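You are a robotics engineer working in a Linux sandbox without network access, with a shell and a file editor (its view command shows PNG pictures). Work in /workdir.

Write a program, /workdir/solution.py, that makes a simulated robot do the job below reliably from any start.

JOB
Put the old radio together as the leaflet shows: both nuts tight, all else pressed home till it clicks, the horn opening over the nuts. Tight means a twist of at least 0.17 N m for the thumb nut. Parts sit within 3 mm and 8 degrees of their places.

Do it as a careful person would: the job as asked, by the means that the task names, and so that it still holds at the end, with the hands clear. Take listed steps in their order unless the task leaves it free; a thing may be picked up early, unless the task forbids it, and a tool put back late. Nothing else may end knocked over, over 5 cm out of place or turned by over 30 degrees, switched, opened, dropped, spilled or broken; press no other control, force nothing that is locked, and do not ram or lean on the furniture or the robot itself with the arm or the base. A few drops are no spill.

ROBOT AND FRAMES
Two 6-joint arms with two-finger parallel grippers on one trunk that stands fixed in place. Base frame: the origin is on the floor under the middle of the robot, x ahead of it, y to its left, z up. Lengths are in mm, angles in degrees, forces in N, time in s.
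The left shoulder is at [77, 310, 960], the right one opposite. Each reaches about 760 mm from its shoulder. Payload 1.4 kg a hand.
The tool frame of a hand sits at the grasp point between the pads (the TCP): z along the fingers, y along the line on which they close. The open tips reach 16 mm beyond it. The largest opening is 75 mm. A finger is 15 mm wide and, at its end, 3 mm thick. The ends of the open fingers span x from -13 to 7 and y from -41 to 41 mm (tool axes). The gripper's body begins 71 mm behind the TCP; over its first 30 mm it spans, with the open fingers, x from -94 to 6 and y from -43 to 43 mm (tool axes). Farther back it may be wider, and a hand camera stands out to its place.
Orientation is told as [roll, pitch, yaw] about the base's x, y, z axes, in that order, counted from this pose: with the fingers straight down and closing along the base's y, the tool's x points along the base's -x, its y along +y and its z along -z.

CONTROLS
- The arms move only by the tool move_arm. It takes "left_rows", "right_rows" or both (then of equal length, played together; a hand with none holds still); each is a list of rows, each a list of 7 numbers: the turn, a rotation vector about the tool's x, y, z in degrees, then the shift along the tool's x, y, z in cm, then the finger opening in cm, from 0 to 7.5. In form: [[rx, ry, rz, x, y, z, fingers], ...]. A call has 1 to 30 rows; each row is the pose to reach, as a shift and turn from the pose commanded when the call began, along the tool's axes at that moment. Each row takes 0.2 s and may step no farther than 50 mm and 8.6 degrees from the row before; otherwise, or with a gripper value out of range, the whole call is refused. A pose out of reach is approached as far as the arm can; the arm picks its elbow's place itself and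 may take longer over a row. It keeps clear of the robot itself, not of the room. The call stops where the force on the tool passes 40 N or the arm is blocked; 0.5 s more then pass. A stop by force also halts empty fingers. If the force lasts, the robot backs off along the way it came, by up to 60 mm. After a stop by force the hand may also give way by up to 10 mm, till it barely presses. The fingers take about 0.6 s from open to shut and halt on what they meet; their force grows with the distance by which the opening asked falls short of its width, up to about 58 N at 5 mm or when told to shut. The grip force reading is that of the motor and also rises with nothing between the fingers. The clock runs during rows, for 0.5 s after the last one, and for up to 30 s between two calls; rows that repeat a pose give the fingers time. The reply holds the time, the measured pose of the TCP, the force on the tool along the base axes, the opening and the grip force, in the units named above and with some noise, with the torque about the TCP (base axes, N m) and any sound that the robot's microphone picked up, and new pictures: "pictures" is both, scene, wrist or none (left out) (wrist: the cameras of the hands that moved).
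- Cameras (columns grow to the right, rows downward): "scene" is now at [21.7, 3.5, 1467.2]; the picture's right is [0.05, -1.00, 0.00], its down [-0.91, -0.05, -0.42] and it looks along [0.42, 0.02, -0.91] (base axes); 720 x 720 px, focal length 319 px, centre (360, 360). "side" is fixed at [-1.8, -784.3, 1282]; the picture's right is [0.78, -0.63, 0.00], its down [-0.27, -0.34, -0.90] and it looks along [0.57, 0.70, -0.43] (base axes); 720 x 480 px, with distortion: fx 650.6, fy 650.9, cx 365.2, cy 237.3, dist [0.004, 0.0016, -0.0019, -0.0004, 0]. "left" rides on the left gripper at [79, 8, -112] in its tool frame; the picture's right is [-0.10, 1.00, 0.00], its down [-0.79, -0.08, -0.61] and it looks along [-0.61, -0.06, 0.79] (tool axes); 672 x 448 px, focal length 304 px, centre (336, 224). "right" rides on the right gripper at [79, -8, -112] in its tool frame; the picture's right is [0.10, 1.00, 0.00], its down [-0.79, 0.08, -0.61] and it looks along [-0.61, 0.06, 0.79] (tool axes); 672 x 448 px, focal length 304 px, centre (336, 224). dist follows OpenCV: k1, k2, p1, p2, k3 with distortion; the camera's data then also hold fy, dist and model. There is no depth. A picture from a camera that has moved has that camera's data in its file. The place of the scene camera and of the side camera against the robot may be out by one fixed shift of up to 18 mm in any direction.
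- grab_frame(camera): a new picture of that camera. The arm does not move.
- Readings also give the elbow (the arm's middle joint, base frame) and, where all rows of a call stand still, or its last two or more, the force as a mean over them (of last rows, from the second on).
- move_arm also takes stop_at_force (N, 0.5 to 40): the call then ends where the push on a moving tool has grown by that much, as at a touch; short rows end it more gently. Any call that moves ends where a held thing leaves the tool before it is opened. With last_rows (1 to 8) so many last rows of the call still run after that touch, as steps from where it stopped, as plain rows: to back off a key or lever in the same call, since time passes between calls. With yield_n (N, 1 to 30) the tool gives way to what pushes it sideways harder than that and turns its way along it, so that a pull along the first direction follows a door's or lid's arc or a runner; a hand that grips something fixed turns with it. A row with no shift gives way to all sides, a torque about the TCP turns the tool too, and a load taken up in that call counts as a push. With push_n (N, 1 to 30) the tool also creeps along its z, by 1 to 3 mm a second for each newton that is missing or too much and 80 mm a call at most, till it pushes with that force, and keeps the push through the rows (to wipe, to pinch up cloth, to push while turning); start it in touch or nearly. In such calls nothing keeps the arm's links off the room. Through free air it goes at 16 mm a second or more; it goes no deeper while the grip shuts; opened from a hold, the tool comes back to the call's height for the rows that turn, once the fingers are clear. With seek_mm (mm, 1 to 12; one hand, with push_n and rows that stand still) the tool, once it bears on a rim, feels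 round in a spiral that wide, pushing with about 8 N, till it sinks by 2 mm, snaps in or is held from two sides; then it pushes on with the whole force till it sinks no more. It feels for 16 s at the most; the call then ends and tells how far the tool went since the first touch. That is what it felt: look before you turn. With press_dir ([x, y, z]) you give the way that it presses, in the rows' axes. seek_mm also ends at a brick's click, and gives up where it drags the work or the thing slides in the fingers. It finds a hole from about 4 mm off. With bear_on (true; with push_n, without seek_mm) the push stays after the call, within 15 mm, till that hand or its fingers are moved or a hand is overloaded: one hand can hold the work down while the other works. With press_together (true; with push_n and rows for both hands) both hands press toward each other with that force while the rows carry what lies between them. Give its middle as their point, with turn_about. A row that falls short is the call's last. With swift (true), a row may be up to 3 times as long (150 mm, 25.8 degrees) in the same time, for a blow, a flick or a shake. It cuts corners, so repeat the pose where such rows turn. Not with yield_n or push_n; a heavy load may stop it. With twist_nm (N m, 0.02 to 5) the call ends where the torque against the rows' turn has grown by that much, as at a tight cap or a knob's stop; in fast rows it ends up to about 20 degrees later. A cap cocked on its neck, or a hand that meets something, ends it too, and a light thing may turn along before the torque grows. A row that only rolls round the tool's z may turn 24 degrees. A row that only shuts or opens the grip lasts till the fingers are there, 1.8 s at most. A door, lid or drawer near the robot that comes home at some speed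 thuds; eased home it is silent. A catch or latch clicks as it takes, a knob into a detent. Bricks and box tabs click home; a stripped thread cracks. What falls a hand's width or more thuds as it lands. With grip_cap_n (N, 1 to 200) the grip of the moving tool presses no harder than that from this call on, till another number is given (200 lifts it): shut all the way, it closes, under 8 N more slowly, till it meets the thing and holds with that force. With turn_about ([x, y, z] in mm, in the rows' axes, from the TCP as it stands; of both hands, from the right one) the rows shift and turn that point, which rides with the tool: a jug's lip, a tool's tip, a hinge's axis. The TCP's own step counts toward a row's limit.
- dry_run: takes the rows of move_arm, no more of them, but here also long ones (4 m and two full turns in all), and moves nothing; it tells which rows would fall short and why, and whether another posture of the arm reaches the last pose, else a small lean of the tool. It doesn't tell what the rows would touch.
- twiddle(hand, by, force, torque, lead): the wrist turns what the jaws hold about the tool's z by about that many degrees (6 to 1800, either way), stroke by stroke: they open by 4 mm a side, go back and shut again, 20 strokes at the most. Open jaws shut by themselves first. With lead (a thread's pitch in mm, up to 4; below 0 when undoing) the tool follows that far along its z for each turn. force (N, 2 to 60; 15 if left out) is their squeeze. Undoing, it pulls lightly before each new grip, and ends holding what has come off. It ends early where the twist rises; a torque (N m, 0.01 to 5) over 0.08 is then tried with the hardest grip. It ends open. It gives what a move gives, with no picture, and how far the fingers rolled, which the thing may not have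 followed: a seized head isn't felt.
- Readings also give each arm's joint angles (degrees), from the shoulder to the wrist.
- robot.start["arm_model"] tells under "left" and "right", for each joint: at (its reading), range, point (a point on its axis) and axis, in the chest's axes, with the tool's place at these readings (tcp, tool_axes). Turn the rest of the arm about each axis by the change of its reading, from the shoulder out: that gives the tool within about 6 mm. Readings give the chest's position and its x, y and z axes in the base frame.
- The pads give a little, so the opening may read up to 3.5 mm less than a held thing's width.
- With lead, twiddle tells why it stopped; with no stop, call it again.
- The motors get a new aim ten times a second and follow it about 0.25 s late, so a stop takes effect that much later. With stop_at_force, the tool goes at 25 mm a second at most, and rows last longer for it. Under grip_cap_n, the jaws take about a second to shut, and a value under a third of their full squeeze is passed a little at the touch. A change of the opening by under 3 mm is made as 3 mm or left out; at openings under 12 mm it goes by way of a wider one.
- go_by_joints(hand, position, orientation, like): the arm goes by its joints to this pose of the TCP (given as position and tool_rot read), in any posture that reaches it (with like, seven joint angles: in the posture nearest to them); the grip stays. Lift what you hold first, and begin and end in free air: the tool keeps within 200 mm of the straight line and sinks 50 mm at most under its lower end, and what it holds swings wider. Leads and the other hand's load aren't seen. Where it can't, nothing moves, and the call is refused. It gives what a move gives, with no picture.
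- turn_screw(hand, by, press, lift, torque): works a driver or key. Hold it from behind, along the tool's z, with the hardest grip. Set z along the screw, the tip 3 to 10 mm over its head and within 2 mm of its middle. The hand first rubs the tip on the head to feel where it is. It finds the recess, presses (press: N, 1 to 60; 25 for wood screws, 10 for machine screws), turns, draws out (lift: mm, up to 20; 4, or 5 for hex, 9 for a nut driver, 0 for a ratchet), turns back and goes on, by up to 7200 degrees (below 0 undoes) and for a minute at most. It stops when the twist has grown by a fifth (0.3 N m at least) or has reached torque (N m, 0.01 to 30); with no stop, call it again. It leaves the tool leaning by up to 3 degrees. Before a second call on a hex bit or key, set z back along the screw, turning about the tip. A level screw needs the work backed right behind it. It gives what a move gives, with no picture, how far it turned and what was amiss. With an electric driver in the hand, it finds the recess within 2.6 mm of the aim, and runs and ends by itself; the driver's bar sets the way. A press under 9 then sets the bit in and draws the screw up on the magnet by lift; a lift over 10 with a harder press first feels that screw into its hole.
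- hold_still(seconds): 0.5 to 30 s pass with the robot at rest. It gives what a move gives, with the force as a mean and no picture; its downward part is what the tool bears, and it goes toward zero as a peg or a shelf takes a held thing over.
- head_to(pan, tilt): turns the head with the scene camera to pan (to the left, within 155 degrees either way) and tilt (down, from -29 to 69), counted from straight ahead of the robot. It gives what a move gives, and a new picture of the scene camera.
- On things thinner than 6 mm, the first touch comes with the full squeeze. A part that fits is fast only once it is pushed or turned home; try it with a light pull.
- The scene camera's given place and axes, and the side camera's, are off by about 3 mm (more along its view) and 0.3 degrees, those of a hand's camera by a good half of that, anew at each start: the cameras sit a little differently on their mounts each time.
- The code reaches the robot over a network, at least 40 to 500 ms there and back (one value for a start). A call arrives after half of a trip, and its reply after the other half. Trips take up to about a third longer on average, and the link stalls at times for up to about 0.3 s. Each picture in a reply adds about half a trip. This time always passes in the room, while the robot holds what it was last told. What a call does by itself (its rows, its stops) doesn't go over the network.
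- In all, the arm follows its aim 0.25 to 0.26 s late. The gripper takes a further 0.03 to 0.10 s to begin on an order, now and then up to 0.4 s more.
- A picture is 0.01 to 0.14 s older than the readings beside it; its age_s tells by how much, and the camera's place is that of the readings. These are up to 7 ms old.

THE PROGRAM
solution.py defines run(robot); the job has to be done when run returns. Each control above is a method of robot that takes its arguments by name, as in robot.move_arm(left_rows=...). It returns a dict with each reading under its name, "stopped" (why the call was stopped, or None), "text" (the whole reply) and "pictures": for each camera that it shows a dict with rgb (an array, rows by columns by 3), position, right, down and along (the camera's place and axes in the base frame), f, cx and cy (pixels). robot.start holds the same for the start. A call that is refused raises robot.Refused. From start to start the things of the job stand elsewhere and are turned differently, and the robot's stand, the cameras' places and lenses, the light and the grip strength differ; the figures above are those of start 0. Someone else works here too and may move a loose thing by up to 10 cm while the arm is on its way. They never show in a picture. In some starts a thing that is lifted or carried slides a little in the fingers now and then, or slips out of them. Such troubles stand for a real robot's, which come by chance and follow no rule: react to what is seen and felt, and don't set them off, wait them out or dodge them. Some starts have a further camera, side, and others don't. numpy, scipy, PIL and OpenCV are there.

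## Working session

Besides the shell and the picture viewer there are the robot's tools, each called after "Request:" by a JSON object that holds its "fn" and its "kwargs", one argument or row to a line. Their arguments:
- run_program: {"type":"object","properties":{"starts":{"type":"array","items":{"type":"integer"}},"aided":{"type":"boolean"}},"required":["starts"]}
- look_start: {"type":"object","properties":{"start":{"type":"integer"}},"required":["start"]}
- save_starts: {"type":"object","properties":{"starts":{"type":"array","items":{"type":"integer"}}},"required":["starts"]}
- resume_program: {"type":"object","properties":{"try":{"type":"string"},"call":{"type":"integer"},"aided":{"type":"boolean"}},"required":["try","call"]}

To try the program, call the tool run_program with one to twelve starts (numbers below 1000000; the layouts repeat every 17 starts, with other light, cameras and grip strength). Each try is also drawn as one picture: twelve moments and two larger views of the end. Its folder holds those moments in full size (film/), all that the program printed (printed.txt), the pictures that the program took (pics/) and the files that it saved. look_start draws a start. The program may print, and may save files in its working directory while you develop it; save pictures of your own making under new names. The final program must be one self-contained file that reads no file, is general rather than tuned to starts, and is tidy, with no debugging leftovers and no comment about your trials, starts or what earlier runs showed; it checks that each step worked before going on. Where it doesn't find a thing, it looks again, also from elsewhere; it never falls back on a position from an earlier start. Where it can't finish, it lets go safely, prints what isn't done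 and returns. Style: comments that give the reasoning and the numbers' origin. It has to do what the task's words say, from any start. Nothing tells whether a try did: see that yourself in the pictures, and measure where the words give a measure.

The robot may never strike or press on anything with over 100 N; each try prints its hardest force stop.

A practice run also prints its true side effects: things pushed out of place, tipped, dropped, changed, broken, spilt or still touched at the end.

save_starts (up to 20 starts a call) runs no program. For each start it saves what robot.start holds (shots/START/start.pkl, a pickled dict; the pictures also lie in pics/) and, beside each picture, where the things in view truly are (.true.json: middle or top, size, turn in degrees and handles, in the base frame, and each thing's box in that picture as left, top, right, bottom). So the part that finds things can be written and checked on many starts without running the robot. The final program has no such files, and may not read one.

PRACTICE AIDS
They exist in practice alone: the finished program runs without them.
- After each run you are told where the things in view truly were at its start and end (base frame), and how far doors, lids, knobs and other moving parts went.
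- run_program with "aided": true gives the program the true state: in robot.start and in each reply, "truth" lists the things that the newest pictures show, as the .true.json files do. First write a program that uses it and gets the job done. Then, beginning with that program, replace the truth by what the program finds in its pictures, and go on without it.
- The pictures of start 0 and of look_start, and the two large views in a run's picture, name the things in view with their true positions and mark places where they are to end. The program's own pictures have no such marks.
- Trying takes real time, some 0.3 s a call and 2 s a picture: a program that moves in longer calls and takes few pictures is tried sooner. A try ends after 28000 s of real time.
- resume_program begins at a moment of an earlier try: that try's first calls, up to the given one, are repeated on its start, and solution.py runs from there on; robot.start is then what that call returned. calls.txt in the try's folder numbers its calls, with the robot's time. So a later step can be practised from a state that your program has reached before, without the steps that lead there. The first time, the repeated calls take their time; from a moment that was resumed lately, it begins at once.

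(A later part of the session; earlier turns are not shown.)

```bash
cd /workdir; cat src/d_arm.py
```

```text
# ---------------------------------------------------------------------------------------------
# The arms. Joints: swing, shoulder, elbow, wrist pitch, wrist yaw, roll. The lengths and
# ranges are those of robot.start["arm_model"].
# ---------------------------------------------------------------------------------------------

UPPER_ARM, FOREARM, WRIST, HAND = 264.0, np.array([245.0, 0, 60]), 74.0, np.array([44, 0, 166.3])
FINGERS_DOWN = np.diag([-1.0, 1, -1, 1])
STRETCHED = np.degrees(np.arctan2(FOREARM[2], FOREARM[0]))
# Besides the ranges: the elbow grows sluggish within 12 degrees of straight, and near a wrist
# yaw of 90 the pitch and the roll fall into one line.
JOINTS_LOW = np.array([-100, -86, STRETCHED + 12, -88, -78, -118])
JOINTS_HIGH = np.array([100, 116, 170, 88, 78, 118])
# How far each joint's friction lets the command stand off before it follows, in degrees.
JOINT_PLAY = np.array([0.05, 0.18, 0.18, 0.2, 0.24, 0.18])
# The joints as springs, in N m per degree, from the lag behind the command under a known push.
STIFFNESS = np.radians([400, 400, 380, 11.5, 11.5, 11.5])


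class Setback(Exception):
    """A step went wrong in a way that another try may mend."""


def about(axis, degrees):
    """turn() for one of the three axes, quick on large stacks."""
    i, j = (axis + 1) % 3, (axis + 2) % 3
    T = np.zeros(np.shape(degrees) + (4, 4))
    T[..., axis, axis] = T[..., 3, 3] = 1
    T[..., i, i] = T[..., j, j] = np.cos(np.radians(degrees))
    T[..., j, i] = np.sin(np.radians(degrees))
    T[..., i, j] = -T[..., j, i]
    return T


def finger_section(z):
    """A finger is a wedge: its extent along the tool's x, and its thickness, at this z."""
    return -1 - 0.85 * (16 - z), 7.0, np.interp(z, [-49, -18, 16], [25, 6, 3])


def hand_balls():
    """Balls that fill the shut hand and its camera: x, y, z in the tool's frame, the radius,
    and the share of the opening by which each moves along y."""
    balls = []
    for z in (14.5, 11, 7, 2, -4, -11, -18, -27, -38, -50, -62):
        back, front, thick = finger_section(z)
        r = thick / 2
        for x in spaced(back + r, front - r, max(4, (16 - z) / 3)):
            balls += [(x, side * r, z, r, side / 2) for side in (-1, 1)]
    balls += [(-88, side * 12, -64, 12, side / 2) for side in (-1, 1)]
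    balls += [(x, y, -83, 19, 0) for x, y in grid((-76, -54, -32, -10), (-25, 0, 25))]
    balls += [(x, y, z, 9, 0) for x, y, z in grid((-87, 1), (-36, 36), (-72, -94))]
    balls += [(-44, 0, -120, 38, 0), (-44, 0, -166, 50, 0), (10, 0, -130, 14, 0),
              (35, 0, -128, 14, 0), (60, 0, -125, 16, 0), (85, 0, -120, 29, 0)]
    return np.array(balls, float)


HAND_BALLS = hand_balls()


def hand_at(gap):
    return HAND_BALLS[:, :3] + np.multiply.outer(gap, np.outer(HAND_BALLS[:, 4], Y))


def hand_hulls(gap):
    """Convex pieces, in the tool's frame, of what the hand hides from its own camera."""
    def section(z, side):
        back, front, thick = finger_section(z)
        return grid((back, front), side * (gap / 2 + np.array([0, thick])), [z])

    return [grid((-94, 8), (-45, 45), (-66, -110))] + [
        np.vstack([section(z, side) for z in zs])
        for side in (-1, 1) for zs in ((16, -18), (-18, -49, -71))]


class Arm:
    """One arm. Joint angles are as the motors read them; tool poses are the calibrated ones."""

    def __init__(self, robot, name):
        self.robot, self.name, self.side = robot, name, 1 if name == "left" else -1
        self.base = np.array([60, 300 * self.side, 960.0])
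        self.parked = np.array([55 * self.side, 0, 90, 80, 0, 0.0])
        self.reply, self.gap = robot.start, 75.0
        # The joint angles last aimed at, and the command that was given for them.
        self.aim = self.command = self.q
        # Where the camera is meant to sit, from the task's figures.
        s = self.side
        axes = np.array([[-0.098 * s, 0.9952, 0], [-0.7868, -0.0773 * s, -0.6124],
                         [-0.6094, -0.0603 * s, 0.7906]]).T
        self.mount = pose(Rotation.from_matrix(axes).as_matrix(), (79, 7.7 * s, -112.3))
        # Calibrated: joint offsets (6), the base's shift, the camera's shift and its turn.
        self.errors = np.zeros(15)
        # The table's colour in this camera; the thing in the hand, its pose in the tool as it was
        # taken or has slid to, and that pose as last seen.
        self.wood = self.held = self.anchor = self.grip = None
        # The poses of part and tool when it was taken, and the sounds since they were last asked.
        self.taken, self.heard = None, ""

    def links(self, q, errors=None):
        """The frames of the elbow, the wrist's pitch joint and the tool."""
        errors = self.errors if errors is None else errors
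        q = np.moveaxis(q + errors[:6], -1, 0)
        elbow = (shift(self.base + errors[6:9]) @ about(2, q[0]) @ shift(20 * X) @ about(1, q[1])
                 @ shift(UPPER_ARM * Z) @ about(1, q[2] - 90))
        wrist = elbow @ shift(FOREARM) @ about(1, q[3] - 90)
        return elbow, wrist, (wrist @ shift(-WRIST * Z) @ about(0, q[4]) @ FINGERS_DOWN
                              @ about(2, q[5]) @ shift(HAND))

    def tool(self, q=None, errors=None):
        return self.links(self.q if q is None else q, errors)[2]

    def camera(self, q, errors=None):
        errors = self.errors if errors is None else errors
        return self.tool(q, errors) @ shift(errors[9:12]) @ self.mount @ turn(errors[12:])

    def joints(self, T, errors=None):
        """The joint angles for tool poses; the elbow comes out near 0 for those out of reach."""
        errors = self.errors if errors is None else errors
        centre, x, z = carry(T, -HAND) - self.base - errors[6:9], T[..., :3, 0], T[..., :3, 2]
        swung = np.arctan2(centre[..., 1], centre[..., 0])
        out = np.stack([np.cos(swung), np.sin(swung), 0 * swung], -1)
        left = np.cross(Z, out)
        yaw = (z * left).sum(-1)
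        along = unit(z - left * yaw[..., None])
        ahead = (along * out).sum(-1)
        r, h = (centre * out).sum(-1) - 20 - WRIST * ahead, centre[..., 2] - WRIST * along[..., 2]
        fore = np.linalg.norm(FOREARM)
        cos = (r * r + h * h - UPPER_ARM ** 2 - fore ** 2) / (2 * UPPER_ARM * fore)
        bend = np.arccos(np.clip(cos, -1, 1))
        shoulder = np.arctan2(r, h) - np.arctan2(fore * np.sin(bend), UPPER_ARM + fore * np.cos(bend))
        elbow = bend + np.radians(STRETCHED)
        pitch = np.arctan2(-along[..., 2], ahead) - shoulder - elbow + np.pi / 2
        x0 = np.cross(left, along)
        roll = np.arctan2((x * np.cross(z, x0)).sum(-1), (x * x0).sum(-1))
        return np.degrees(np.stack([swung, shoulder, elbow * (cos < 1), pitch,
                                    np.arcsin(np.clip(yaw, -1, 1)), roll], -1)) - errors[:6]

    def slack(self, q):
        """Degrees left to the nearest end of a range, as the joint reads and as it stands."""
        off = self.errors[:6]
        return np.minimum(q + np.minimum(off, 0) - JOINTS_LOW,
                          JOINTS_HIGH - q - np.maximum(off, 0)).min(-1)

    def balls(self, q, gap, loaded=False):
        """Centres and radii of balls round hand, wrist, forearm and, if loaded, the held part."""
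        elbow, wrist, tool = self.links(q)
        groups = [(carry(tool, hand_at(gap)), HAND_BALLS[:, 3]), (carry(wrist, [(0, 0, 0)]), [55]),
                  (carry(elbow, [(110, 0, 60), (175, 0, 60)]), [48, 48])]
        if loaded:
            points = carry(self.grip, self.held.kind.shape.sparse)
            groups.append((carry(tool, points), np.ones(len(points))))
        return np.concatenate([g[0] for g in groups], -2), np.concatenate([g[1] for g in groups])

    @property
    def q(self):
        """The joints' readings, by way of the tool's pose, which is given more finely."""
        rot = Rotation.from_euler("xyz", self.reply[self.name + "_tool_rot"], degrees=True)
        read = pose(rot.as_matrix(), self.reply[self.name + "_position"]) @ FINGERS_DOWN
        return self.joints(read, np.zeros(15))

    @property
    def opening(self):
        return self.reply[self.name + "_finger_gap"]

    @property
    def torque(self):
        return np.array(self.reply[self.name + "_wrist_torque"])

    @property
    def away(self):
        return np.abs(self.q - self.parked).max() < 3

    @property
    def part(self):
        """The held part's pose."""
        return self.tool() @ self.grip

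    @property
    def loaded(self):
        """No grip is narrower than 11 mm, and the pads give by 3.5 mm at most."""
        return self.held is not None and self.opening > 6

    def play(self, commands, gaps=None, **options):
        """Gives the joints these commands, a row each. Tells whether the call ran through."""
        read = self.tool(np.vstack([self.command, commands]), np.zeros(15))
        moves = inv(read[0]) @ read[1:]
        gaps = np.clip(np.broadcast_to(self.gap if gaps is None else gaps, len(moves)), 0, 75)
        rows = np.c_[turn_of(moves), moves[:, :3, 3] / 10, gaps / 10]
        try:
            self.reply = self.robot.move_arm(**{self.name + "_rows": rows.tolist()}, **options)
        except self.robot.Refused as refusal:
            self.aim = self.q
            raise Setback(f"a move was refused ({refusal})")
        self.gap, self.command = gaps[-1], commands[-1]
        self.heard += str(self.reply.get("heard", ""))
        # A stop, or a row out of reach, makes the measured pose the commanded one.
        if self.reply["stopped"] or "is now the measured" in self.reply["text"]:
            self.aim = self.command = self.q
        return not self.reply["stopped"]

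    def led(self, path):
        """The commands that take the joints along a path: each leads its joint by its play."""
        lead, leads = np.clip(self.command - self.aim, -JOINT_PLAY, JOINT_PLAY), []
        for step in np.diff(np.vstack([self.aim, path]), axis=0):
            lead = np.clip(lead + 6 * step, -JOINT_PLAY, JOINT_PLAY)
            leads.append(lead)
        return path + leads

    def follow(self, path, free=True, **options):
        """Goes through these joint angles, a row each; `free` if it ends touching nothing."""
        for first in range(0, len(path), 30):
            some = path[first:first + 30]
            commands, self.aim = self.led(some), some[-1]
            if not self.play(commands, **options):
                return False
        if free:
            # What is still missing is sag. Booking the command as if it had been meant for where
            # the arm has got to makes up for that from here on.
            self.aim, self.command = self.q, self.command + self.q - self.aim
        return True

    def paced(self, path, speed):
        """Rows along a closely sampled path that ease in and out, at a share of the top speed."""
        tools = self.tool(path)
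        # A row may take 50 mm and 8.6 degrees; some room is left for the lead.
        effort = np.max([np.linalg.norm(np.diff(tools[:, :3, 3], axis=0), axis=1) / 44,
                         np.linalg.norm(turn_of(inv(tools[:-1]) @ tools[1:]), axis=1) / 7.2,
                         np.abs(np.diff(path, axis=0)).max(1) / 8], 0) / speed
        done = np.r_[0, np.cumsum(effort + 1e-9)]
        steps = np.r_[0.5, np.ones(max(0, int(np.ceil(done[-1] - 1.3)))), 0.6, 0.2, 0]
        marks = np.cumsum(steps) / steps.sum() * done[-1]
        return np.array([np.interp(marks, done, column) for column in path.T]).T

    def travel(self, path, speed=1.0, **options):
        return self.follow(self.paced(np.vstack([self.command, path]), speed), **options)

    def reaching(self, tools):
        """The joint angles for a row of tool poses that starts nearby."""
        path = self.joints(tools)
        # The soft ends of the ranges lie some degrees inside the real ones.
        if self.slack(path).min() < min(-3, self.slack(self.q) - 1):
            raise Setback("the way is out of reach")
        return path

    def straight(self, *poses, speed=0.3, **options):
        ends = (self.tool(),) + poses
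        tools = np.concatenate([line(A, B, 4, 2) for A, B in zip(ends, poses)])
        return self.travel(self.reaching(tools), speed, **options)

    def wound(self, q, force, point=(0, 0, 0)):
        """The command that pushes with this force (N, a vector) while the joints stand at q.

        A plain move downward would fold the soft wrist and shove the part sideways. So each joint
        is wound up by just the torque that the force, through `point` of the tool, asks of it.
        """
        tools = self.tool(q[..., None, :] + np.vstack([np.zeros(6), 0.01 * np.eye(6)]))
        work = carry(tools, point) @ force / 1000
        return q + (work[..., 1:] - work[..., :1]) / np.radians(0.01) / STIFFNESS

    @property
    def thrust(self):
        """The way to push: down, or toward the horn's plug, as the horn would swivel otherwise."""
        return unit(self.part[:3, 3] - self.tool()[:3, 3]) if self.held.kind is HORN else -Z

    def bear(self, T, force):
        """Aims the held part at the pose T nearby and pushes it down."""
        self.aim = self.joints(T @ inv(self.grip))
        wound = np.clip(self.wound(self.aim, force * self.thrust, self.grip[:3, 3]),
                        JOINTS_LOW - (0, 0, 8, 0, 0, 0), JOINTS_HIGH)
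        return self.play(self.paced(np.linspace(self.command, wound, 10), 0.5))

    def couple(self, force):
        """The torque on the held part beyond that of this push. Readings are good to 0.15 N m."""
        lever = (self.part[:3, 3] - self.tool()[:3, 3]) / 1000
        torque = self.torque + np.cross(lever, force * self.thrust)
        return torque - np.clip(torque, -0.15, 0.15)

    def fingers(self, gap, **options):
        self.play(np.tile(self.command, (2, 1)), gap, **options)

    def picture(self):
        return self.robot.grab_frame(camera=self.name)["pictures"][self.name]
```

```bash
cd /workdir; cat src/e_bench.py
```

```text
# ---------------------------------------------------------------------------------------------
# What is known of the table and all on it, and how the cameras keep that up to date.
# ---------------------------------------------------------------------------------------------

class Thing:
    """T: its pose while it lies loose and is not lost. place: its pose in the cabinet.

    known:    where it was last laid down or seen from close by.
    mistakes: points at which the head camera took something else for it.
    turned:   for a nut, by how many degrees it has gone down its thread.
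    """

    def __init__(self, kind):
        self.kind, self.T, self.place, self.known = kind, None, None, None
        self.mistakes, self.turned = [], 0

    @property
    def middle(self):
        return carry(self.T, self.kind.shape.middle)


def clash(shape, T, other, at):
    """Whether two things would share so much room that one of them must be a mistake."""
    return max(shape.sunk(other, inv(T) @ at), other.sunk(shape, inv(at) @ T)) > 0.2


def levelled(T):
    return swing(T[:3, 2], Z, T[:3, 3]) @ T


class Bench:
    def __init__(self):
        self.things = [Thing(kind) for kind in PARTS + [HOLDER]]
        self.cabinet = self.table = self.wall = self.rim = None
        self.head_error = pose()

    def pose_of(self, thing):
        return thing.T if thing.place is None else self.cabinet @ thing.place

    def standing(self, skip=None):
        """The shape and pose of all that stands or lies about."""
        return [(CABINET, self.cabinet)] + [
            (thing.kind.shape, self.pose_of(thing)) for thing in self.things
            if thing is not skip and self.pose_of(thing) is not None]

    def neighbours(self, thing, within):
        """The loose things that lie within about so many mm of this one, the nearest first."""
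        def apart(other):
            points = carry(inv(thing.T) @ other.T, other.kind.shape.sparse)
            return thing.kind.shape.quick_distance(points).min()

        others = [other for other in self.things if other is not thing and other.T is not None]
        return sorted([other for other in others if apart(other) < within], key=apart)

    def clearance(self, centres, radii, skip=None, table_grace=0):
        """The least room, up to 30 mm, that each set of balls has."""
        points = centres.reshape(-1, 3)
        radii = np.broadcast_to(radii, centres.shape[:-1]).ravel()
        x, z = points[:, 0], points[:, 2] - self.table
        # The leaflet leans back by 16 degrees; the robot's own stand ends at about x = 130.
        near = np.minimum.reduce([z + table_grace, 0.96 * (self.wall + 0.28 * z - x),
                                  np.maximum(x - 140, points[:, 2] - 1050)]) - radii
        low = np.flatnonzero(z - radii < 280)
        points, radii = points[low], radii[low]
        # A thing may well still be where it was, though the head camera no longer makes it out.
        doubts = [(thing.kind.shape, thing.known) for thing in self.things
                  if thing is not skip and thing.known is not None and thing.known is not thing.T]
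        for shape, T in self.standing(skip) + doubts:
            ends = carry(T, grid(*zip(shape.low, shape.high)))
            close = np.arange(len(low))
            for k in (1, 0, 2):
                off = np.abs(points[close, k] - ends[:, k].mean()) - np.ptp(ends[:, k]) / 2
                close = close[off < radii[close] + 30]
            if len(close):
                room = shape.quick_distance(carry(inv(T), points[close])) - radii[close]
                near[low[close]] = np.minimum(near[low[close]], room)
        return np.minimum(near.reshape(centres.shape[:-1]).min(-1), 30)

    def inland(self, points):
        """How far the points lie inside the table's rim."""
        return -(points[..., :2] @ self.rim[:, :2].T + self.rim[:, 2]).max(-1)

    def bare_table(self, eye):
        """Points of the table that nothing should hide from `eye`."""
        points = grid(range(200, int(self.wall), 12), range(-700, 700, 12), [self.table])
        points = points[self.inland(points) > 15]
        rising = (eye - points) / np.maximum(eye[2] - points[:, 2:], 1)
        rays = points[:, None] + np.array([5, 30, 60])[:, None] * rising[:, None]
        return points[self.clearance(rays, 0, table_grace=99) > 10]

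    def grounds(self, view):
        """Which pixels look onto the table, and which onto the panel."""
        pixels = np.stack(np.meshgrid(*map(np.arange, view.free.shape[::-1])), -1)
        below = view.on_level(pixels, self.table)
        on_panel = carry(inv(self.cabinet), view.on_level(pixels, self.cabinet[2, 3]))
        on_panel = (np.abs(on_panel[..., :2]) < (84, 174)).all(-1) & (view.eye[2] > self.cabinet[2, 3])
        return (self.inland(below) > 0) & (below[..., 0] < self.wall - 5) & ~on_panel, on_panel

    @staticmethod
    def mute_greys(view, on_table, on_panel):
        """Floor, leaflet and panel are grey like some of the parts: there only hues count."""
        view.evidence = view.evidence.copy()
        grey = on_panel & (view.tone[..., 2] < -0.3) | ~on_table & ~on_panel
        for colour in (BLACK, CHROME, CREAM, BROWN, PINE):
            view.evidence[colour][grey] = np.minimum(view.evidence[colour][grey], 0)

    # ----- The head camera sees the whole table, to some 3 mm.

    def first_sight(self, picture):
        """Finds the cabinet, and from it the table. Tells whether that worked."""
        view = View(picture)
        ahead = np.array([520, 0, 800])
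        view.read_colours(grid(range(330, 650, 15), range(-450, 450, 15), [740]))
        T, slide = view.match(CABINET, shift(ahead) @ turn(Z, np.arange(0, 360, 6)), 260, 8)[:2]
        T = view.slid(CABINET, T, slide, "level")
        T, slide = view.match(CABINET, T @ turn(Z, grid((0, 180), range(-4, 5, 2)).sum(1)), 15, 2.5)[:2]
        T = view.slid(CABINET, T, slide, "level")
        T, found, _ = view.fit(CABINET, T, T, (0.3, 0.3, 2, 10, 10, 20), [2] * 4 + [1] * 5)
        TRACE("first sight", found)
        if found < 0.5:
            return False
        # The cabinet stands level, which takes the tilt out of the camera's given pose.
        self.cabinet, self.head_error = levelled(T), levelled(T) @ inv(T)
        self.table = self.cabinet[2, 3] - PANEL_HEIGHT
        # The leaflets stand behind the cabinet, so 40 mm behind it all is out of bounds.
        self.wall = self.cabinet[0, 3] + CABINET.high[0] + 40
        view.T = self.head_error @ view.T
        points = grid(range(100, 1000, 5), range(-1000, 1000, 5), [self.table])
        wood = view.at(view.evidence[WOOD], view.project(points)[0]).reshape(180, -1) > -0.5
        patches = ndimage.label(ndimage.binary_opening(wood, iterations=2))[0].ravel()
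        # A row of parts may cut the wood in two, so all patches near the cabinet belong to it.
        near = patches[CABINET.distance(carry(inv(self.cabinet), points)) < 120]
        self.rim = ConvexHull(points[np.isin(patches, near[near > 0]), :2]).equations
        return True

    def survey(self, picture):
        """Finds the cabinet and all loose things anew."""
        view = View(picture)
        view.T = self.head_error @ view.T
        view.read_colours(self.bare_table(view.eye))
        T, slide = view.match(CABINET, self.cabinet @ turn(Z, np.arange(-24, 25, 3)), 130, 4)[:2]
        T = view.slid(CABINET, T, slide, "level")
        T, found, _ = view.fit(CABINET, T, T, (0.01, 0.01, 2, 5, 5, 0.01), [2, 2, 1.5, 1, 1])
        # The arms are calibrated on the cabinet's first pose, so only a real move counts.
        moved = carry(T, CABINET.sparse) - carry(self.cabinet, CABINET.sparse)
        if found > 0.45 and np.abs(moved).max() > 3:
            self.cabinet = T
        self.find_things(view, [thing for thing in self.things if thing.place is None])

    def find_things(self, view, things):
        """Looks for these things all over the table and the panel."""
        view.hide(CABINET, carry(self.cabinet, CABINET.points[CABINET.colours != PANEL]), 2)
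        for thing in self.things:
            if thing not in things and self.pose_of(thing) is not None:
                view.hide(thing.kind.shape, carry(self.pose_of(thing), thing.kind.shape.points), 3)
        on_table, on_panel = self.grounds(view)
        view.read_colours(self.bare_table(view.eye), view.wood, on_table)
        self.mute_greys(view, on_table, on_panel)
        levels = np.where(on_panel, self.cabinet[2, 3], np.where(on_table, self.table, np.nan))
        # Large things of a plain colour first: a nut would fit into the brass of any of them.
        order = [HORN, GREEN_COIL, BLUE_COIL, RED_VALVE, GOLD_VALVE, LINK, SILVER_VALVE, BROWN_KNOB,
                 CREAM_KNOB, NUT, HOLDER]
        # What still lies where it did comes before all that, so that no twin is taken for it.
        sought = [thing for thing in things if not self.stayed(view, thing)]
        for thing in things:
            if thing in sought:
                thing.T = None
            else:
                view.hide(thing.kind.shape, carry(thing.T, thing.kind.shape.points), 0)
        for thing in sorted(sought, key=lambda thing: order.index(thing.kind)):
            thing.T = self.search(view, thing, levels)
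            if thing.T is not None:
                view.hide(thing.kind.shape, carry(thing.T, thing.kind.shape.points), 0)

    @staticmethod
    def stayed(view, thing):
        if thing.T is None:
            return False
        _, slide, _, share = view.match(thing.kind.shape, [thing.T], 6)
        if share > 0.55 and np.abs(slide).max() > 2:
            thing.T = view.slid(thing.kind.shape, thing.T, slide, "level")
        return share > 0.55

    def search(self, view, thing, levels):
        """The pose of the best match for a thing, or None."""
        kind, shape = thing.kind, thing.kind.shape
        signs = np.maximum(view.evidence[kind.colour], 0) * view.free * np.isfinite(levels)
        signs = cv2.GaussianBlur(signs, (0, 0), 3)
        peaks = np.argwhere((signs == ndimage.maximum_filter(signs, 17)) & (signs > 0.1))
        peaks = peaks[np.argsort(-signs[tuple(peaks.T)])]
        mark = shape.points[shape.colours == kind.colour].mean(0)
        matches = []
        peaks = [peak for peak in peaks if np.isfinite(levels[tuple(peak)])]
        for v, u in peaks[:16 // len(kind.rests)]:
            for k, rest in enumerate(kind.rests):
                poses = kind.lying(levels[v, u] * Z, 15, [rest])
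                poses = shift([view.on_level((u, v), p[2]) - p for p in carry(poses, mark)]) @ poses
                for some in np.array_split(poses, len(poses) // 7 + 1):
                    T, slide, score, _ = view.match(shape, some, 25 + shape.radius / 4)
                    odds = 1 if k < kind.usual else 0.6
                    matches.append((score * odds, view.slid(shape, T, slide, "level"), odds))
        best, tried = (0, None), []
        for _, T, odds in sorted(matches, key=lambda match: -match[0]):
            ends = carry(T, [shape.middle, shape.middle + 20 * Z])
            if (len(tried) == 7 or any(np.abs(ends - other).max() < 6 for other in tried)
                    or any(np.abs(ends[0] - point).max() < 20 for point in thing.mistakes)):
                continue
            tried.append(ends)
            T, slide, score, share = view.match(shape, self.turned(kind, T, range(-9, 10, 3)), 5)
            T = view.slid(shape, T, slide, "level")
            T, found, _ = view.fit(shape, T, shift(carry(T, shape.middle)), (0.01, 0.01, 2, 2, 2, 0.01),
                                   (1, 1, 0.8))
            score *= (0.2 + found) * odds
            if share > 0.4 and score > best[0]:
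                if not any(clash(shape, T, *other) for other in self.standing()[1:]):
                    best = (score, T)
        return best[1]

    @staticmethod
    def turned(kind, T, degrees):
        if kind.round and abs(T[2, 2]) > 0.99:
            return T[None]
        return turn(Z, np.array(degrees), carry(T, kind.shape.middle)) @ T

    # ----- The hand cameras see to some tenths of a mm.

    def look(self, arm):
        """A view of the hand's camera, without the fingers."""
        view = View(arm.picture(), arm.camera(arm.q))
        for hull in hand_hulls(arm.opening):
            view.hide_hull(carry(arm.tool(), hull), 2)
        view.read_colours(self.bare_table(view.eye), arm.wood, self.without(view, arm).free)
        arm.wood = view.wood
        TRACE("look", self, arm)
        return view

    def without(self, view, arm, shape=None, T=None):
        """The view less the held part, and less all that may hide some of `shape` at T."""
        view = copy.copy(view)
        view.free = view.free.copy()
        if arm.held:
            held = arm.held.kind.shape
            view.hide(held, carry(arm.part, held.points), 2)
        if shape:
            depth = view.project(carry(T, shape.middle))[1]
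            for other, at in self.standing():
                if other is not shape or np.linalg.norm(at[:3, 3] - T[:3, 3]) > 1:
                    points = carry(at, other.points)
                    # Nothing below the panel hides it.
                    lowest = carry(T, shape.middle)[2] - 4 if shape is not CABINET else T[2, 3] + 1
                    view.hide(other, points[points[:, 2] > lowest], 1.5,
                              np.inf if shape is CABINET else depth)
        return view

    def find_cabinet(self, view, arm, degrees):
        """The cabinet's pose as a hand sees it whose camera may point so many degrees wrong.

        Gives also the share of its edges found and the fit's weight, in the camera's axes.
        """
        view, T = self.without(view, arm, CABINET, self.cabinet), self.cabinet
        for spread, reach, grain in [(degrees, 20, 5), (degrees / 4, 8, 2.5)][int(degrees < 1):]:
            turns = turn(grid(*[(-spread, 0, spread)] * 3) @ view.T[:3, :3].T, 1, view.eye)
            T = view.slid(CABINET, *view.match(CABINET, turns @ T, reach + 3 * spread, grain)[:2], "swung")
        return view.fit(CABINET, T, view.T, [degrees] * 3 + [4 * degrees] * 3,
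                        (4, 4, 3, 3, 2, 2, 1.5, 1.5, 1, 1, 0.8, 0.8))

    def find_socket(self, view, arm, at):
        """The cabinet's pose as seen close by, true above all at its point `at`; or None."""
        clear = self.without(view, arm, CABINET, self.cabinet)
        best = (None, 0.4)
        for reach in (0, 8, 25):
            T = self.cabinet
            if reach:
                turns = turn(Z, np.linspace(-reach, reach, 9) / 4, carry(T, at))
                T = clear.slid(CABINET, *clear.match(CABINET, turns @ T, reach, 2)[:2], "level")
            T, found, _ = clear.fit(CABINET, T, T @ shift(at), (0.4, 0.4, 1, 3, 3, 2),
                                    (3, 3, 2, 2, 1.5, 1, 1, 0.8))
            TRACE("socket", clear, CABINET, T, found)
            best = max(best, (T, found), key=lambda fit: fit[1])
            if found > 0.65:
                break
        return best[0]

    def find_loose(self, view, arm, thing, roughly_known):
        """Corrects a loose thing's pose. Tells whether it was found."""
        kind, shape = thing.kind, thing.kind.shape
        view = self.without(view, arm, shape, thing.T)
        self.mute_greys(view, *self.grounds(view))

        def settled(T, spread, odds=1.0):
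            T, score = view.hunt(shape, T, shift(carry(T, shape.middle)), spread)
            T, found, _ = view.fit(shape, T, shift(carry(T, shape.middle)),
                                   np.minimum(spread, (1, 1, 1, 0.7, 0.7, 0.7)), (1, 1, 0.8))
            share = view.match(shape, [T], 0)[3]
            TRACE("loose", view, shape, T, found, share, score)
            return odds * score, found, share, T

        # The head camera is good to 6 mm. Two views of a hand's camera agree within 2 mm.
        fits = [settled(thing.T, (0.3, 0.3, 6, 6, 6, 0.3) if roughly_known else (0.3, 0.3, 1.5, 2, 2, 1.5))]
        if roughly_known and fits[0][1] < 0.75:
            # It may lie another way than the head camera thought, or lean on a neighbour.
            middle = carry(fits[0][3], shape.middle)
            for k, rest in enumerate(kind.rests):
                poses = kind.lying([*middle[:2], self.level(middle)], 10, [rest])
                T = view.slid(shape, *view.match(shape, poses, 25)[:2], "level")
                fits.append(settled(T, (0.3, 0.3, 5, 4, 4, 0.3), 0.9 if k < kind.usual else 0.75))
            fits.append(settled(max(fits, key=lambda fit: fit[0])[3], (8, 8, 4, 4, 4, 5), 0.75))
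        _, found, share, T = max(fits, key=lambda fit: fit[0])
        if found < 0.75 and found + share < 1:
            return False
        thing.T = thing.known = T
        return True

    def level(self, point):
        """The height of what lies under a point: the panel or the table."""
        over = (np.abs(carry(inv(self.cabinet), point)[:2]) < (80, 170)).all()
        return self.table + PANEL_HEIGHT * over

    def find_held(self, view, arm):
        """Corrects the held part's pose in the hand. Gives the share of its edges found."""
        shape, tool, view = arm.held.kind.shape, arm.tool(), copy.copy(view)
        self.mute_greys(view, *self.grounds(view))
        for other, at in self.standing():
            # A colour tells nothing where it would show without the part, as at its own socket.
            for colour in np.intersect1d(other.colours, shape.colours):
                behind = view.covered(other, carry(at, other.points[other.colours == colour]), 2)
                view.evidence[colour][behind] = np.minimum(view.evidence[colour][behind], 0)
        pinch = tool @ shift(5 * Z)

        def settled(T, spread):
            T, found, _ = view.fit(shape, T, pinch, spread, (2, 1.5, 1, 1, 0.8))
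            score = view.weigh(shape, T, pose()[None])[0]
            TRACE("held", view, shape, T, found, score)
            return score, found, T

        score, found, T = settled(tool @ arm.anchor, (1, 1.5, 1, 1, 0.5, 1))
        if found < 0.8:
            # Between flat pads it can only slide along them or swivel about the closing line.
            slid = settled(view.hunt(shape, T, pinch, (2, 10, 2, 4, 0.7, 4))[0], [0.7] * 6)
            if slid[0] > score + 0.1 * abs(score) + 2 and slid[1] > found + 0.08:
                _, found, T = slid
                TRACE("slid", inv(tool @ arm.anchor) @ T)
                arm.anchor = inv(tool) @ T
        arm.grip = inv(tool) @ T
        return found

    def find_horn(self, views, arm):
        """The held horn's pose from views that the other hand took of it and of its socket."""
        shape, T, pinch = HORN.shape, arm.part, arm.tool()
        for view in views:
            # What is in the socket already does not show.
            points = carry(T, shape.points)
            view.hide(shape, points[points[:, 2] < self.cabinet[2, 3] + 1], 1)
        for view in views:
            T = view.hunt(shape, T, pinch, (1.5, 3, 1.5, 2, 2, 2) if view is views[0] else [1] * 6)[0]
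        shares, weight = [], 0
        for view in views * 2:
            T, found, weight = view.fit(shape, T, T, (2, 2, 2, 4, 4, 4), (1.5, 1, 1), weight)
            shares.append(found)
        for view in views:
            TRACE("horn", view, shape, T, min(shares[-2:]))
        # The whole shape gives its lean, but where the plug is only the plug itself may tell.
        weight = 0
        for view in views:
            view.free &= view.covered(shape, carry(T, shape.points[shape.points[:, 2] < 40]), 4)
        for view in views * 2:
            T, found, weight = view.fit(shape, T, T, (0.01, 0.01, 0.01, 2, 2, 2), (1.5, 1, 0.8), weight)
            shares.append(found)
        for view in views:
            TRACE("horn", view, shape, T, min(shares[-2:]))
        return T if np.mean(shares[-2:]) > 0.4 else None
```

```bash
cd /workdir; cat src/f_plan.py
```

```text
# ---------------------------------------------------------------------------------------------
# Planning: which hand takes a part how, whether it has to be laid down on the way, and by which
# route the arm goes. Costs are in no unit; laying a part down and taking it again counts 5.
# ---------------------------------------------------------------------------------------------

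# The fingers open this much wider than the part, come from this far back along their own line,
# and a part is lifted or lowered straight by this much.
ROOM, STAND_OFF, LIFT = 14, 55, 35
# To let go of a part that sits in its place, less will do.
RELEASE = 6

# One carry of a thing: by which arm and grip, from which pose to which, and whether that is its seat.
Move = namedtuple("Move", "thing arm grip start end final")


def keep_sound_grips(kind):
    """Drops the grips in which, or on the way to which, the hand meets the part elsewhere."""
    def room(gaps, off):
        centres = carry(kind.grips @ shift(off), hand_at(gaps))
        near = kind.shape.quick_distance(centres.reshape(-1, 3)).reshape(centres.shape[:2])
        return (near - HAND_BALLS[:, 3]).min(1)

    sound = room(kind.widths + 1, 0 * X) > -0.6
    if kind in (GREEN_COIL, BLUE_COIL):
        # A coil's ring stands out beyond its base, so a hand that is a little off would catch it.
        sound &= np.minimum(room(kind.widths + 5, 3 * X), room(kind.widths + 5, -3 * X)) > -0.6
    for back in range(0, STAND_OFF, 9):
        sound &= room(kind.widths + ROOM, -back * Z) > 2.5
    kind.grips, kind.widths, kind.costs = kind.grips[sound], kind.widths[sound], kind.costs[sound]


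for _kind in set(PARTS):
    keep_sound_grips(_kind)


def squared(kind, T):
    """The same pose of a round part, spun so that its y axis is level if it lies."""
    if not kind.round or abs(T[2, 2]) > 0.9:
        return T
    return T @ turn(Z, np.degrees(np.arctan2(T[2, 1], T[2, 0])))


def reach_cost(arm, tools, back=STAND_OFF):
    """How hard it is for the arm to be at these poses, above them and back from them."""
    q = np.array([arm.joints(T) for T in (tools, shift(LIFT * Z) @ tools, tools @ shift(-back * Z))])
    slack = arm.slack(q).min(0)
    # How many mm the arm could still stretch: near its full length a degree is worth very little.
    spare = 2 * UPPER_ARM * (1 - np.cos(np.radians(q[..., 2].min(0) - STRETCHED) / 2))
    costs = 2.5 * np.exp(-np.maximum(slack, 0) / 6) + 3 * np.exp(-spare / 10)
    return np.where(slack > 0, costs, np.inf)


def room_cost(bench, arm, thing, tools, widths, room, back, table_grace):
    """How near the hand comes to other things at these poses and on its way there and back."""
    stages = [(tools @ shift(-way * Z), widths + room, way / 8) for way in back * np.r_[0, 0.2, 0.5, 1]]
    stages += [(shift(way * Z) @ tools, widths, way / 8) for way in (0, LIFT / 2, LIFT)]
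    near = np.min([bench.clearance(*arm.balls(arm.joints(T), gap), thing, table_grace) - spare
                   for T, gap, spare in stages], 0)
    return np.where(near > 1, 8 / np.maximum(near, 1), np.inf)


def table_grips(kind, T, level):
    """The spins and grips by which a part that lies like T can be taken, with their costs."""
    spins, grips = grid(range(len(kind.spins)), range(len(kind.grips))).astype(int).T
    tools = T @ kind.spins[spins] @ kind.grips[grips]
    some = tools[:, 2, 2] < 0.2
    spins, grips, tools = spins[some], grips[some], tools[some]
    heights = carry(tools, hand_at(kind.widths[grips] + ROOM))[..., 2] - HAND_BALLS[:, 3] - level
    height, camera = heights.min(1), carry(tools, (79, 0, -112))[:, 2] - level
    # Pads that close aslant shove the part, and a camera near the table sees depths badly.
    costs = (np.minimum((tools[:, 2, 1] / 0.2) ** 2, 2.5) + np.maximum(90 - camera, 0) / 40
             + 4 / np.maximum(height, 1) + kind.costs[grips])
    return spins[height > 1], grips[height > 1], costs[height > 1]


class Stop:
    """A pose at which a part is taken or left, and for each hand and grip the best way to."""

    def __init__(self, T, grip_count):
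        self.T, self.checked = T, False
        self.costs, self.spins = np.full((2, grip_count), np.inf), np.zeros((2, grip_count), int)

    def note(self, hand, spins, grips, costs):
        self.costs[hand] = np.inf
        order = np.argsort(-costs)
        self.costs[hand, grips[order]], self.spins[hand, grips[order]] = costs[order], spins[order]


class Planner:
    def __init__(self, bench, arms):
        self.bench, self.arms, self.random = bench, arms, np.random.default_rng(0)

    def weigh(self, arm, thing, T, spins, grips, costs, room=ROOM, back=STAND_OFF):
        tools = T @ thing.kind.spins[spins] @ thing.kind.grips[grips]
        costs = costs + reach_cost(arm, tools, back)
        some = np.isfinite(costs)
        if some.any():
            costs[some] += room_cost(self.bench, arm, thing, tools[some],
                                     thing.kind.widths[grips[some]], room, back, 30 * (room == ROOM))
        return costs

    def on_table(self, thing, T):
        kind = thing.kind
        stop = Stop(squared(kind, T), len(kind.grips))
        spins, grips, costs = table_grips(kind, stop.T, self.bench.level(carry(T, kind.shape.middle)))
        for hand, arm in enumerate(self.arms):
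            stop.note(hand, spins, grips, self.weigh(arm, thing, stop.T, spins, grips, costs))
        stop.checked = True
        return stop

    def at_seat(self, thing, T):
        kind = thing.kind
        stop = Stop(T, len(kind.grips))
        spins, grips = grid(range(len(kind.spins)), range(len(kind.grips))).astype(int).T
        # The camera has to see the panel from above.
        camera = carry(T @ kind.spins[spins] @ kind.grips[grips], (79, 0, -112))[:, 2]
        camera = camera - self.bench.cabinet[2, 3]
        base = kind.costs[grips] + np.where(camera > 15, np.maximum(70 - camera, 0) / 30, np.inf)
        for hand, arm in enumerate(self.arms):
            if kind is NUT:
                costs = self.weigh(arm, thing, T, spins, grips, base, RELEASE, 0)
                costs = stroke_costs(costs.reshape(len(kind.spins), -1)).ravel()
            else:
                costs = self.weigh(arm, thing, T, spins, grips, base, RELEASE, 30)
                # The joints need room to wind up for the push, and the less of that the better.
                some = np.isfinite(costs)
                q = arm.joints(T @ kind.spins[spins[some]] @ kind.grips[grips[some]])
                wound = arm.wound(q, -(8 if kind is LINK else 24) * Z)
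                costs[some] += np.abs(wound - q).max(1) / 20 + np.maximum(-arm.slack(wound), 0)
            stop.note(hand, spins, grips, costs)
        return stop

    def spare_places(self, thing, away_from):
        """Stops on the free table, weighed by reach alone as yet."""
        bench, kind, stops = self.bench, thing.kind, []
        spots = grid(range(250, int(bench.wall), 40), range(-560, 561, 40), [bench.table])
        spots = spots[bench.inland(spots) > 45]
        if away_from:
            spots = spots[np.linalg.norm(spots - away_from.middle, axis=1) > 110 + kind.shape.radius]
        for rest in kind.rests[:kind.usual]:
            poses = (shift(spots)[:, None] @ kind.lying((0, 0, 0), 20, [rest])).reshape(-1, 4, 4)
            poses = poses @ inv(rest) @ squared(kind, rest)
            outline = kind.shape.sparse[::len(kind.shape.sparse) // 40 + 1]
            room = bench.clearance(carry(poses, outline), 0, thing, table_grace=99)
            poses, room = poses[room > 16], room[room > 16]
            spins, grips, base = table_grips(kind, squared(kind, rest), 0)
            least = np.full(len(kind.grips), np.inf)
            np.minimum.at(least, grips, base)
            spins, grips, base = [a[base < least[grips] + 0.3] for a in (spins, grips, base)]
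            tools = poses[:, None] @ (kind.spins[spins] @ kind.grips[grips])
            new = [Stop(T, len(kind.grips)) for T in poses]
            # What slips from the fingers near the table's rim goes over it.
            risk = 30 / room + np.maximum(130 - bench.inland(poses[:, :3, 3]), 0) / 40
            for hand, arm in enumerate(self.arms):
                costs = base + reach_cost(arm, tools) + risk[:, None]
                for stop, row in zip(new, costs):
                    stop.note(hand, spins, grips, row)
            stops += new
        return stops

    def next_move(self, thing, shunned, away_from=None):
        """The first move of the cheapest way to the thing's seat, or None.

        shunned:   an extra cost for each hand and grip, for those that went wrong before.
        away_from: another thing; this one is then only to be moved out of that one's way.
        """
        seat = self.bench.cabinet @ SEATS[self.bench.things.index(thing)]
        first, last = self.on_table(thing, thing.T), self.at_seat(thing, seat)
        take, fit = first.costs + shunned, last.costs + shunned
        best, target = take + fit + (np.inf if away_from else 0), last
        stops = self.spare_places(thing, away_from) if best.min() > 9 and take.min() < np.inf else []
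        if stops:
            costs = np.array([stop.costs for stop in stops])
            for _ in range(200):
                # What it costs from each spare place on, directly or by way of one more.
                direct = (costs + fit).min((1, 2))
                onward = 5 + (costs + direct[:, None, None]).min(0)
                rest = np.minimum(direct, (costs + onward).min((1, 2)))
                total = take + 5 + costs + rest[:, None, None]
                k = total.min((1, 2)).argmin()
                if total[k].min() >= best.min():
                    break
                used = [k]
                if rest[k] < direct[k]:
                    hand, grip = np.unravel_index((costs[k] + onward).argmin(), onward.shape)
                    used.append((costs[:, hand, grip] + direct).argmin())
                if all(stops[i].checked for i in used):
                    best, target = total[k], stops[k]
                    break
                for i in used:
                    if not stops[i].checked:
                        stops[i] = self.on_table(thing, stops[i].T)
                        costs[i] = np.maximum(costs[i], stops[i].costs)
        if not np.isfinite(best.min()):
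            return None
        hand, grip = np.unravel_index(best.argmin(), best.shape)
        spins = thing.kind.spins
        TRACE("plan", thing, hand, grip, best.min(), take[hand, grip], target.costs[hand, grip], target is last)
        return Move(thing, self.arms[hand], grip, first.T @ spins[first.spins[hand, grip]],
                    target.T @ spins[target.spins[hand, grip]], target is last)

    def turning_move(self, thing, shunned):
        """The best grip on a nut that sits on its stud."""
        stop = self.at_seat(thing, self.bench.cabinet @ thing.place)
        costs = stop.costs + shunned
        if not np.isfinite(costs.min()):
            raise Setback("no hand can turn it")
        hand, grip = np.unravel_index(costs.argmin(), costs.shape)
        T = stop.T @ NUT.spins[stop.spins[hand, grip]]
        return Move(thing, self.arms[hand], grip, T, T, True)

    def hindrances(self, thing):
        """The neighbours without which the thing would be much easier to take, the worst first."""
        costs, now = {}, self.on_table(thing, thing.T).costs.min()
        for other in self.bench.neighbours(thing, 90):
            if other.kind is not HOLDER:
                T, other.T = other.T, None
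                costs[other] = self.on_table(thing, thing.T).costs.min()
                other.T = T
        return sorted([other for other in costs if costs[other] < now - 5 or now == np.inf], key=costs.get)

    def other(self, arm):
        return self.arms[arm is self.arms[0]]

    def apart(self, arm, centres, radii):
        """The least room that each set of balls has from the other arm and its load."""
        other = self.other(arm)
        if other.away:
            return np.full(centres.shape[:-2], np.inf)
        balls, sizes = other.balls(other.q, other.opening)
        room = cdist(centres.reshape(-1, 3), balls[sizes > 8]) - sizes[sizes > 8]
        room = room.min(1)
        if other.held:
            load = other.held.kind.shape.quick_distance(carry(inv(other.part), centres.reshape(-1, 3)))
            room = np.minimum(room, load)
        return (room.reshape(centres.shape[:-1]) - radii).min(-1)

    def route(self, arm, goal, spare=0):
        """Joint angles on a clear way to `goal`: the straight one, bent as little as needs be."""
        start = arm.q
        share = (1 - np.cos(np.linspace(0, np.pi, 36))) / 2
        straight = start + share[:, None] * (goal - start)
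        waves = np.sin(np.pi * np.outer(share, (1, 2, 3))) / (1, 2, 4)

        def shortfall(paths):
            centres, radii = arm.balls(paths, arm.gap, arm.held is not None)
            room = np.minimum(self.bench.clearance(centres, radii + spare, arm.held),
                              self.apart(arm, centres, radii + 10))
            gone = np.linalg.norm(centres - centres[:, :1], axis=-1).max(-1)
            left = np.linalg.norm(centres - centres[:, -1:], axis=-1).max(-1)
            # Near its ends the way need not be freer than they are.
            wanted = np.minimum(np.minimum(room[:, :1] + 0.12 * gone, room[:, -1:] + 0.12 * left), 24)
            slack = arm.slack(paths)
            tight = np.minimum(np.minimum(slack[:, :1], slack[:, -1:]), 2) - slack
            return np.maximum(wanted - 2 - room, 0).max(1) + np.maximum(tight, 0).max(1)

        bend, worst = np.zeros((3, 6)), shortfall(straight[None])[0]
        for attempt in range(25):
            if worst == 0:
                break
            bends = bend + self.random.normal(0, 1, (16, 3, 6)) * (4, 5, 5, 6, 6, 8)
            if attempt == 0:
                # Drawing back the shoulder and raising the forearm lifts the hand.
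                bends[:] = 0
                bends[:, 0, 1:4] = grid((0, -6, -14, -26), (0, -6, -14, -26)) @ [[1, 0, 0.5], [0, 1, -0.5]]
            short = shortfall(straight + waves @ bends)
            k = np.argmin(short + 0.01 * np.abs(bends).sum((1, 2)))
            if short[k] < worst:
                bend, worst = bends[k], short[k]
        if worst > 6:
            raise Setback("no clear way for the arm")
        return straight + waves @ bend


def stroke_costs(costs):
    """For a nut the costs by spin and grip go by how far the hand can then turn it clockwise."""
    free, run = np.isfinite(costs), np.zeros(costs.shape)
    worst, going = np.where(free, costs, 0), free
    for steps in range(1, 13):
        going = going & np.roll(free, steps, 0)
        run, worst = run + going, np.where(going, np.maximum(worst, np.roll(costs, steps, 0)), worst)
    # Spins are 15 degrees apart, the nut's flats 45.
    return np.where(run >= 3, 0.3 * worst + 6 / np.maximum(run // 3, 1), np.inf)
```

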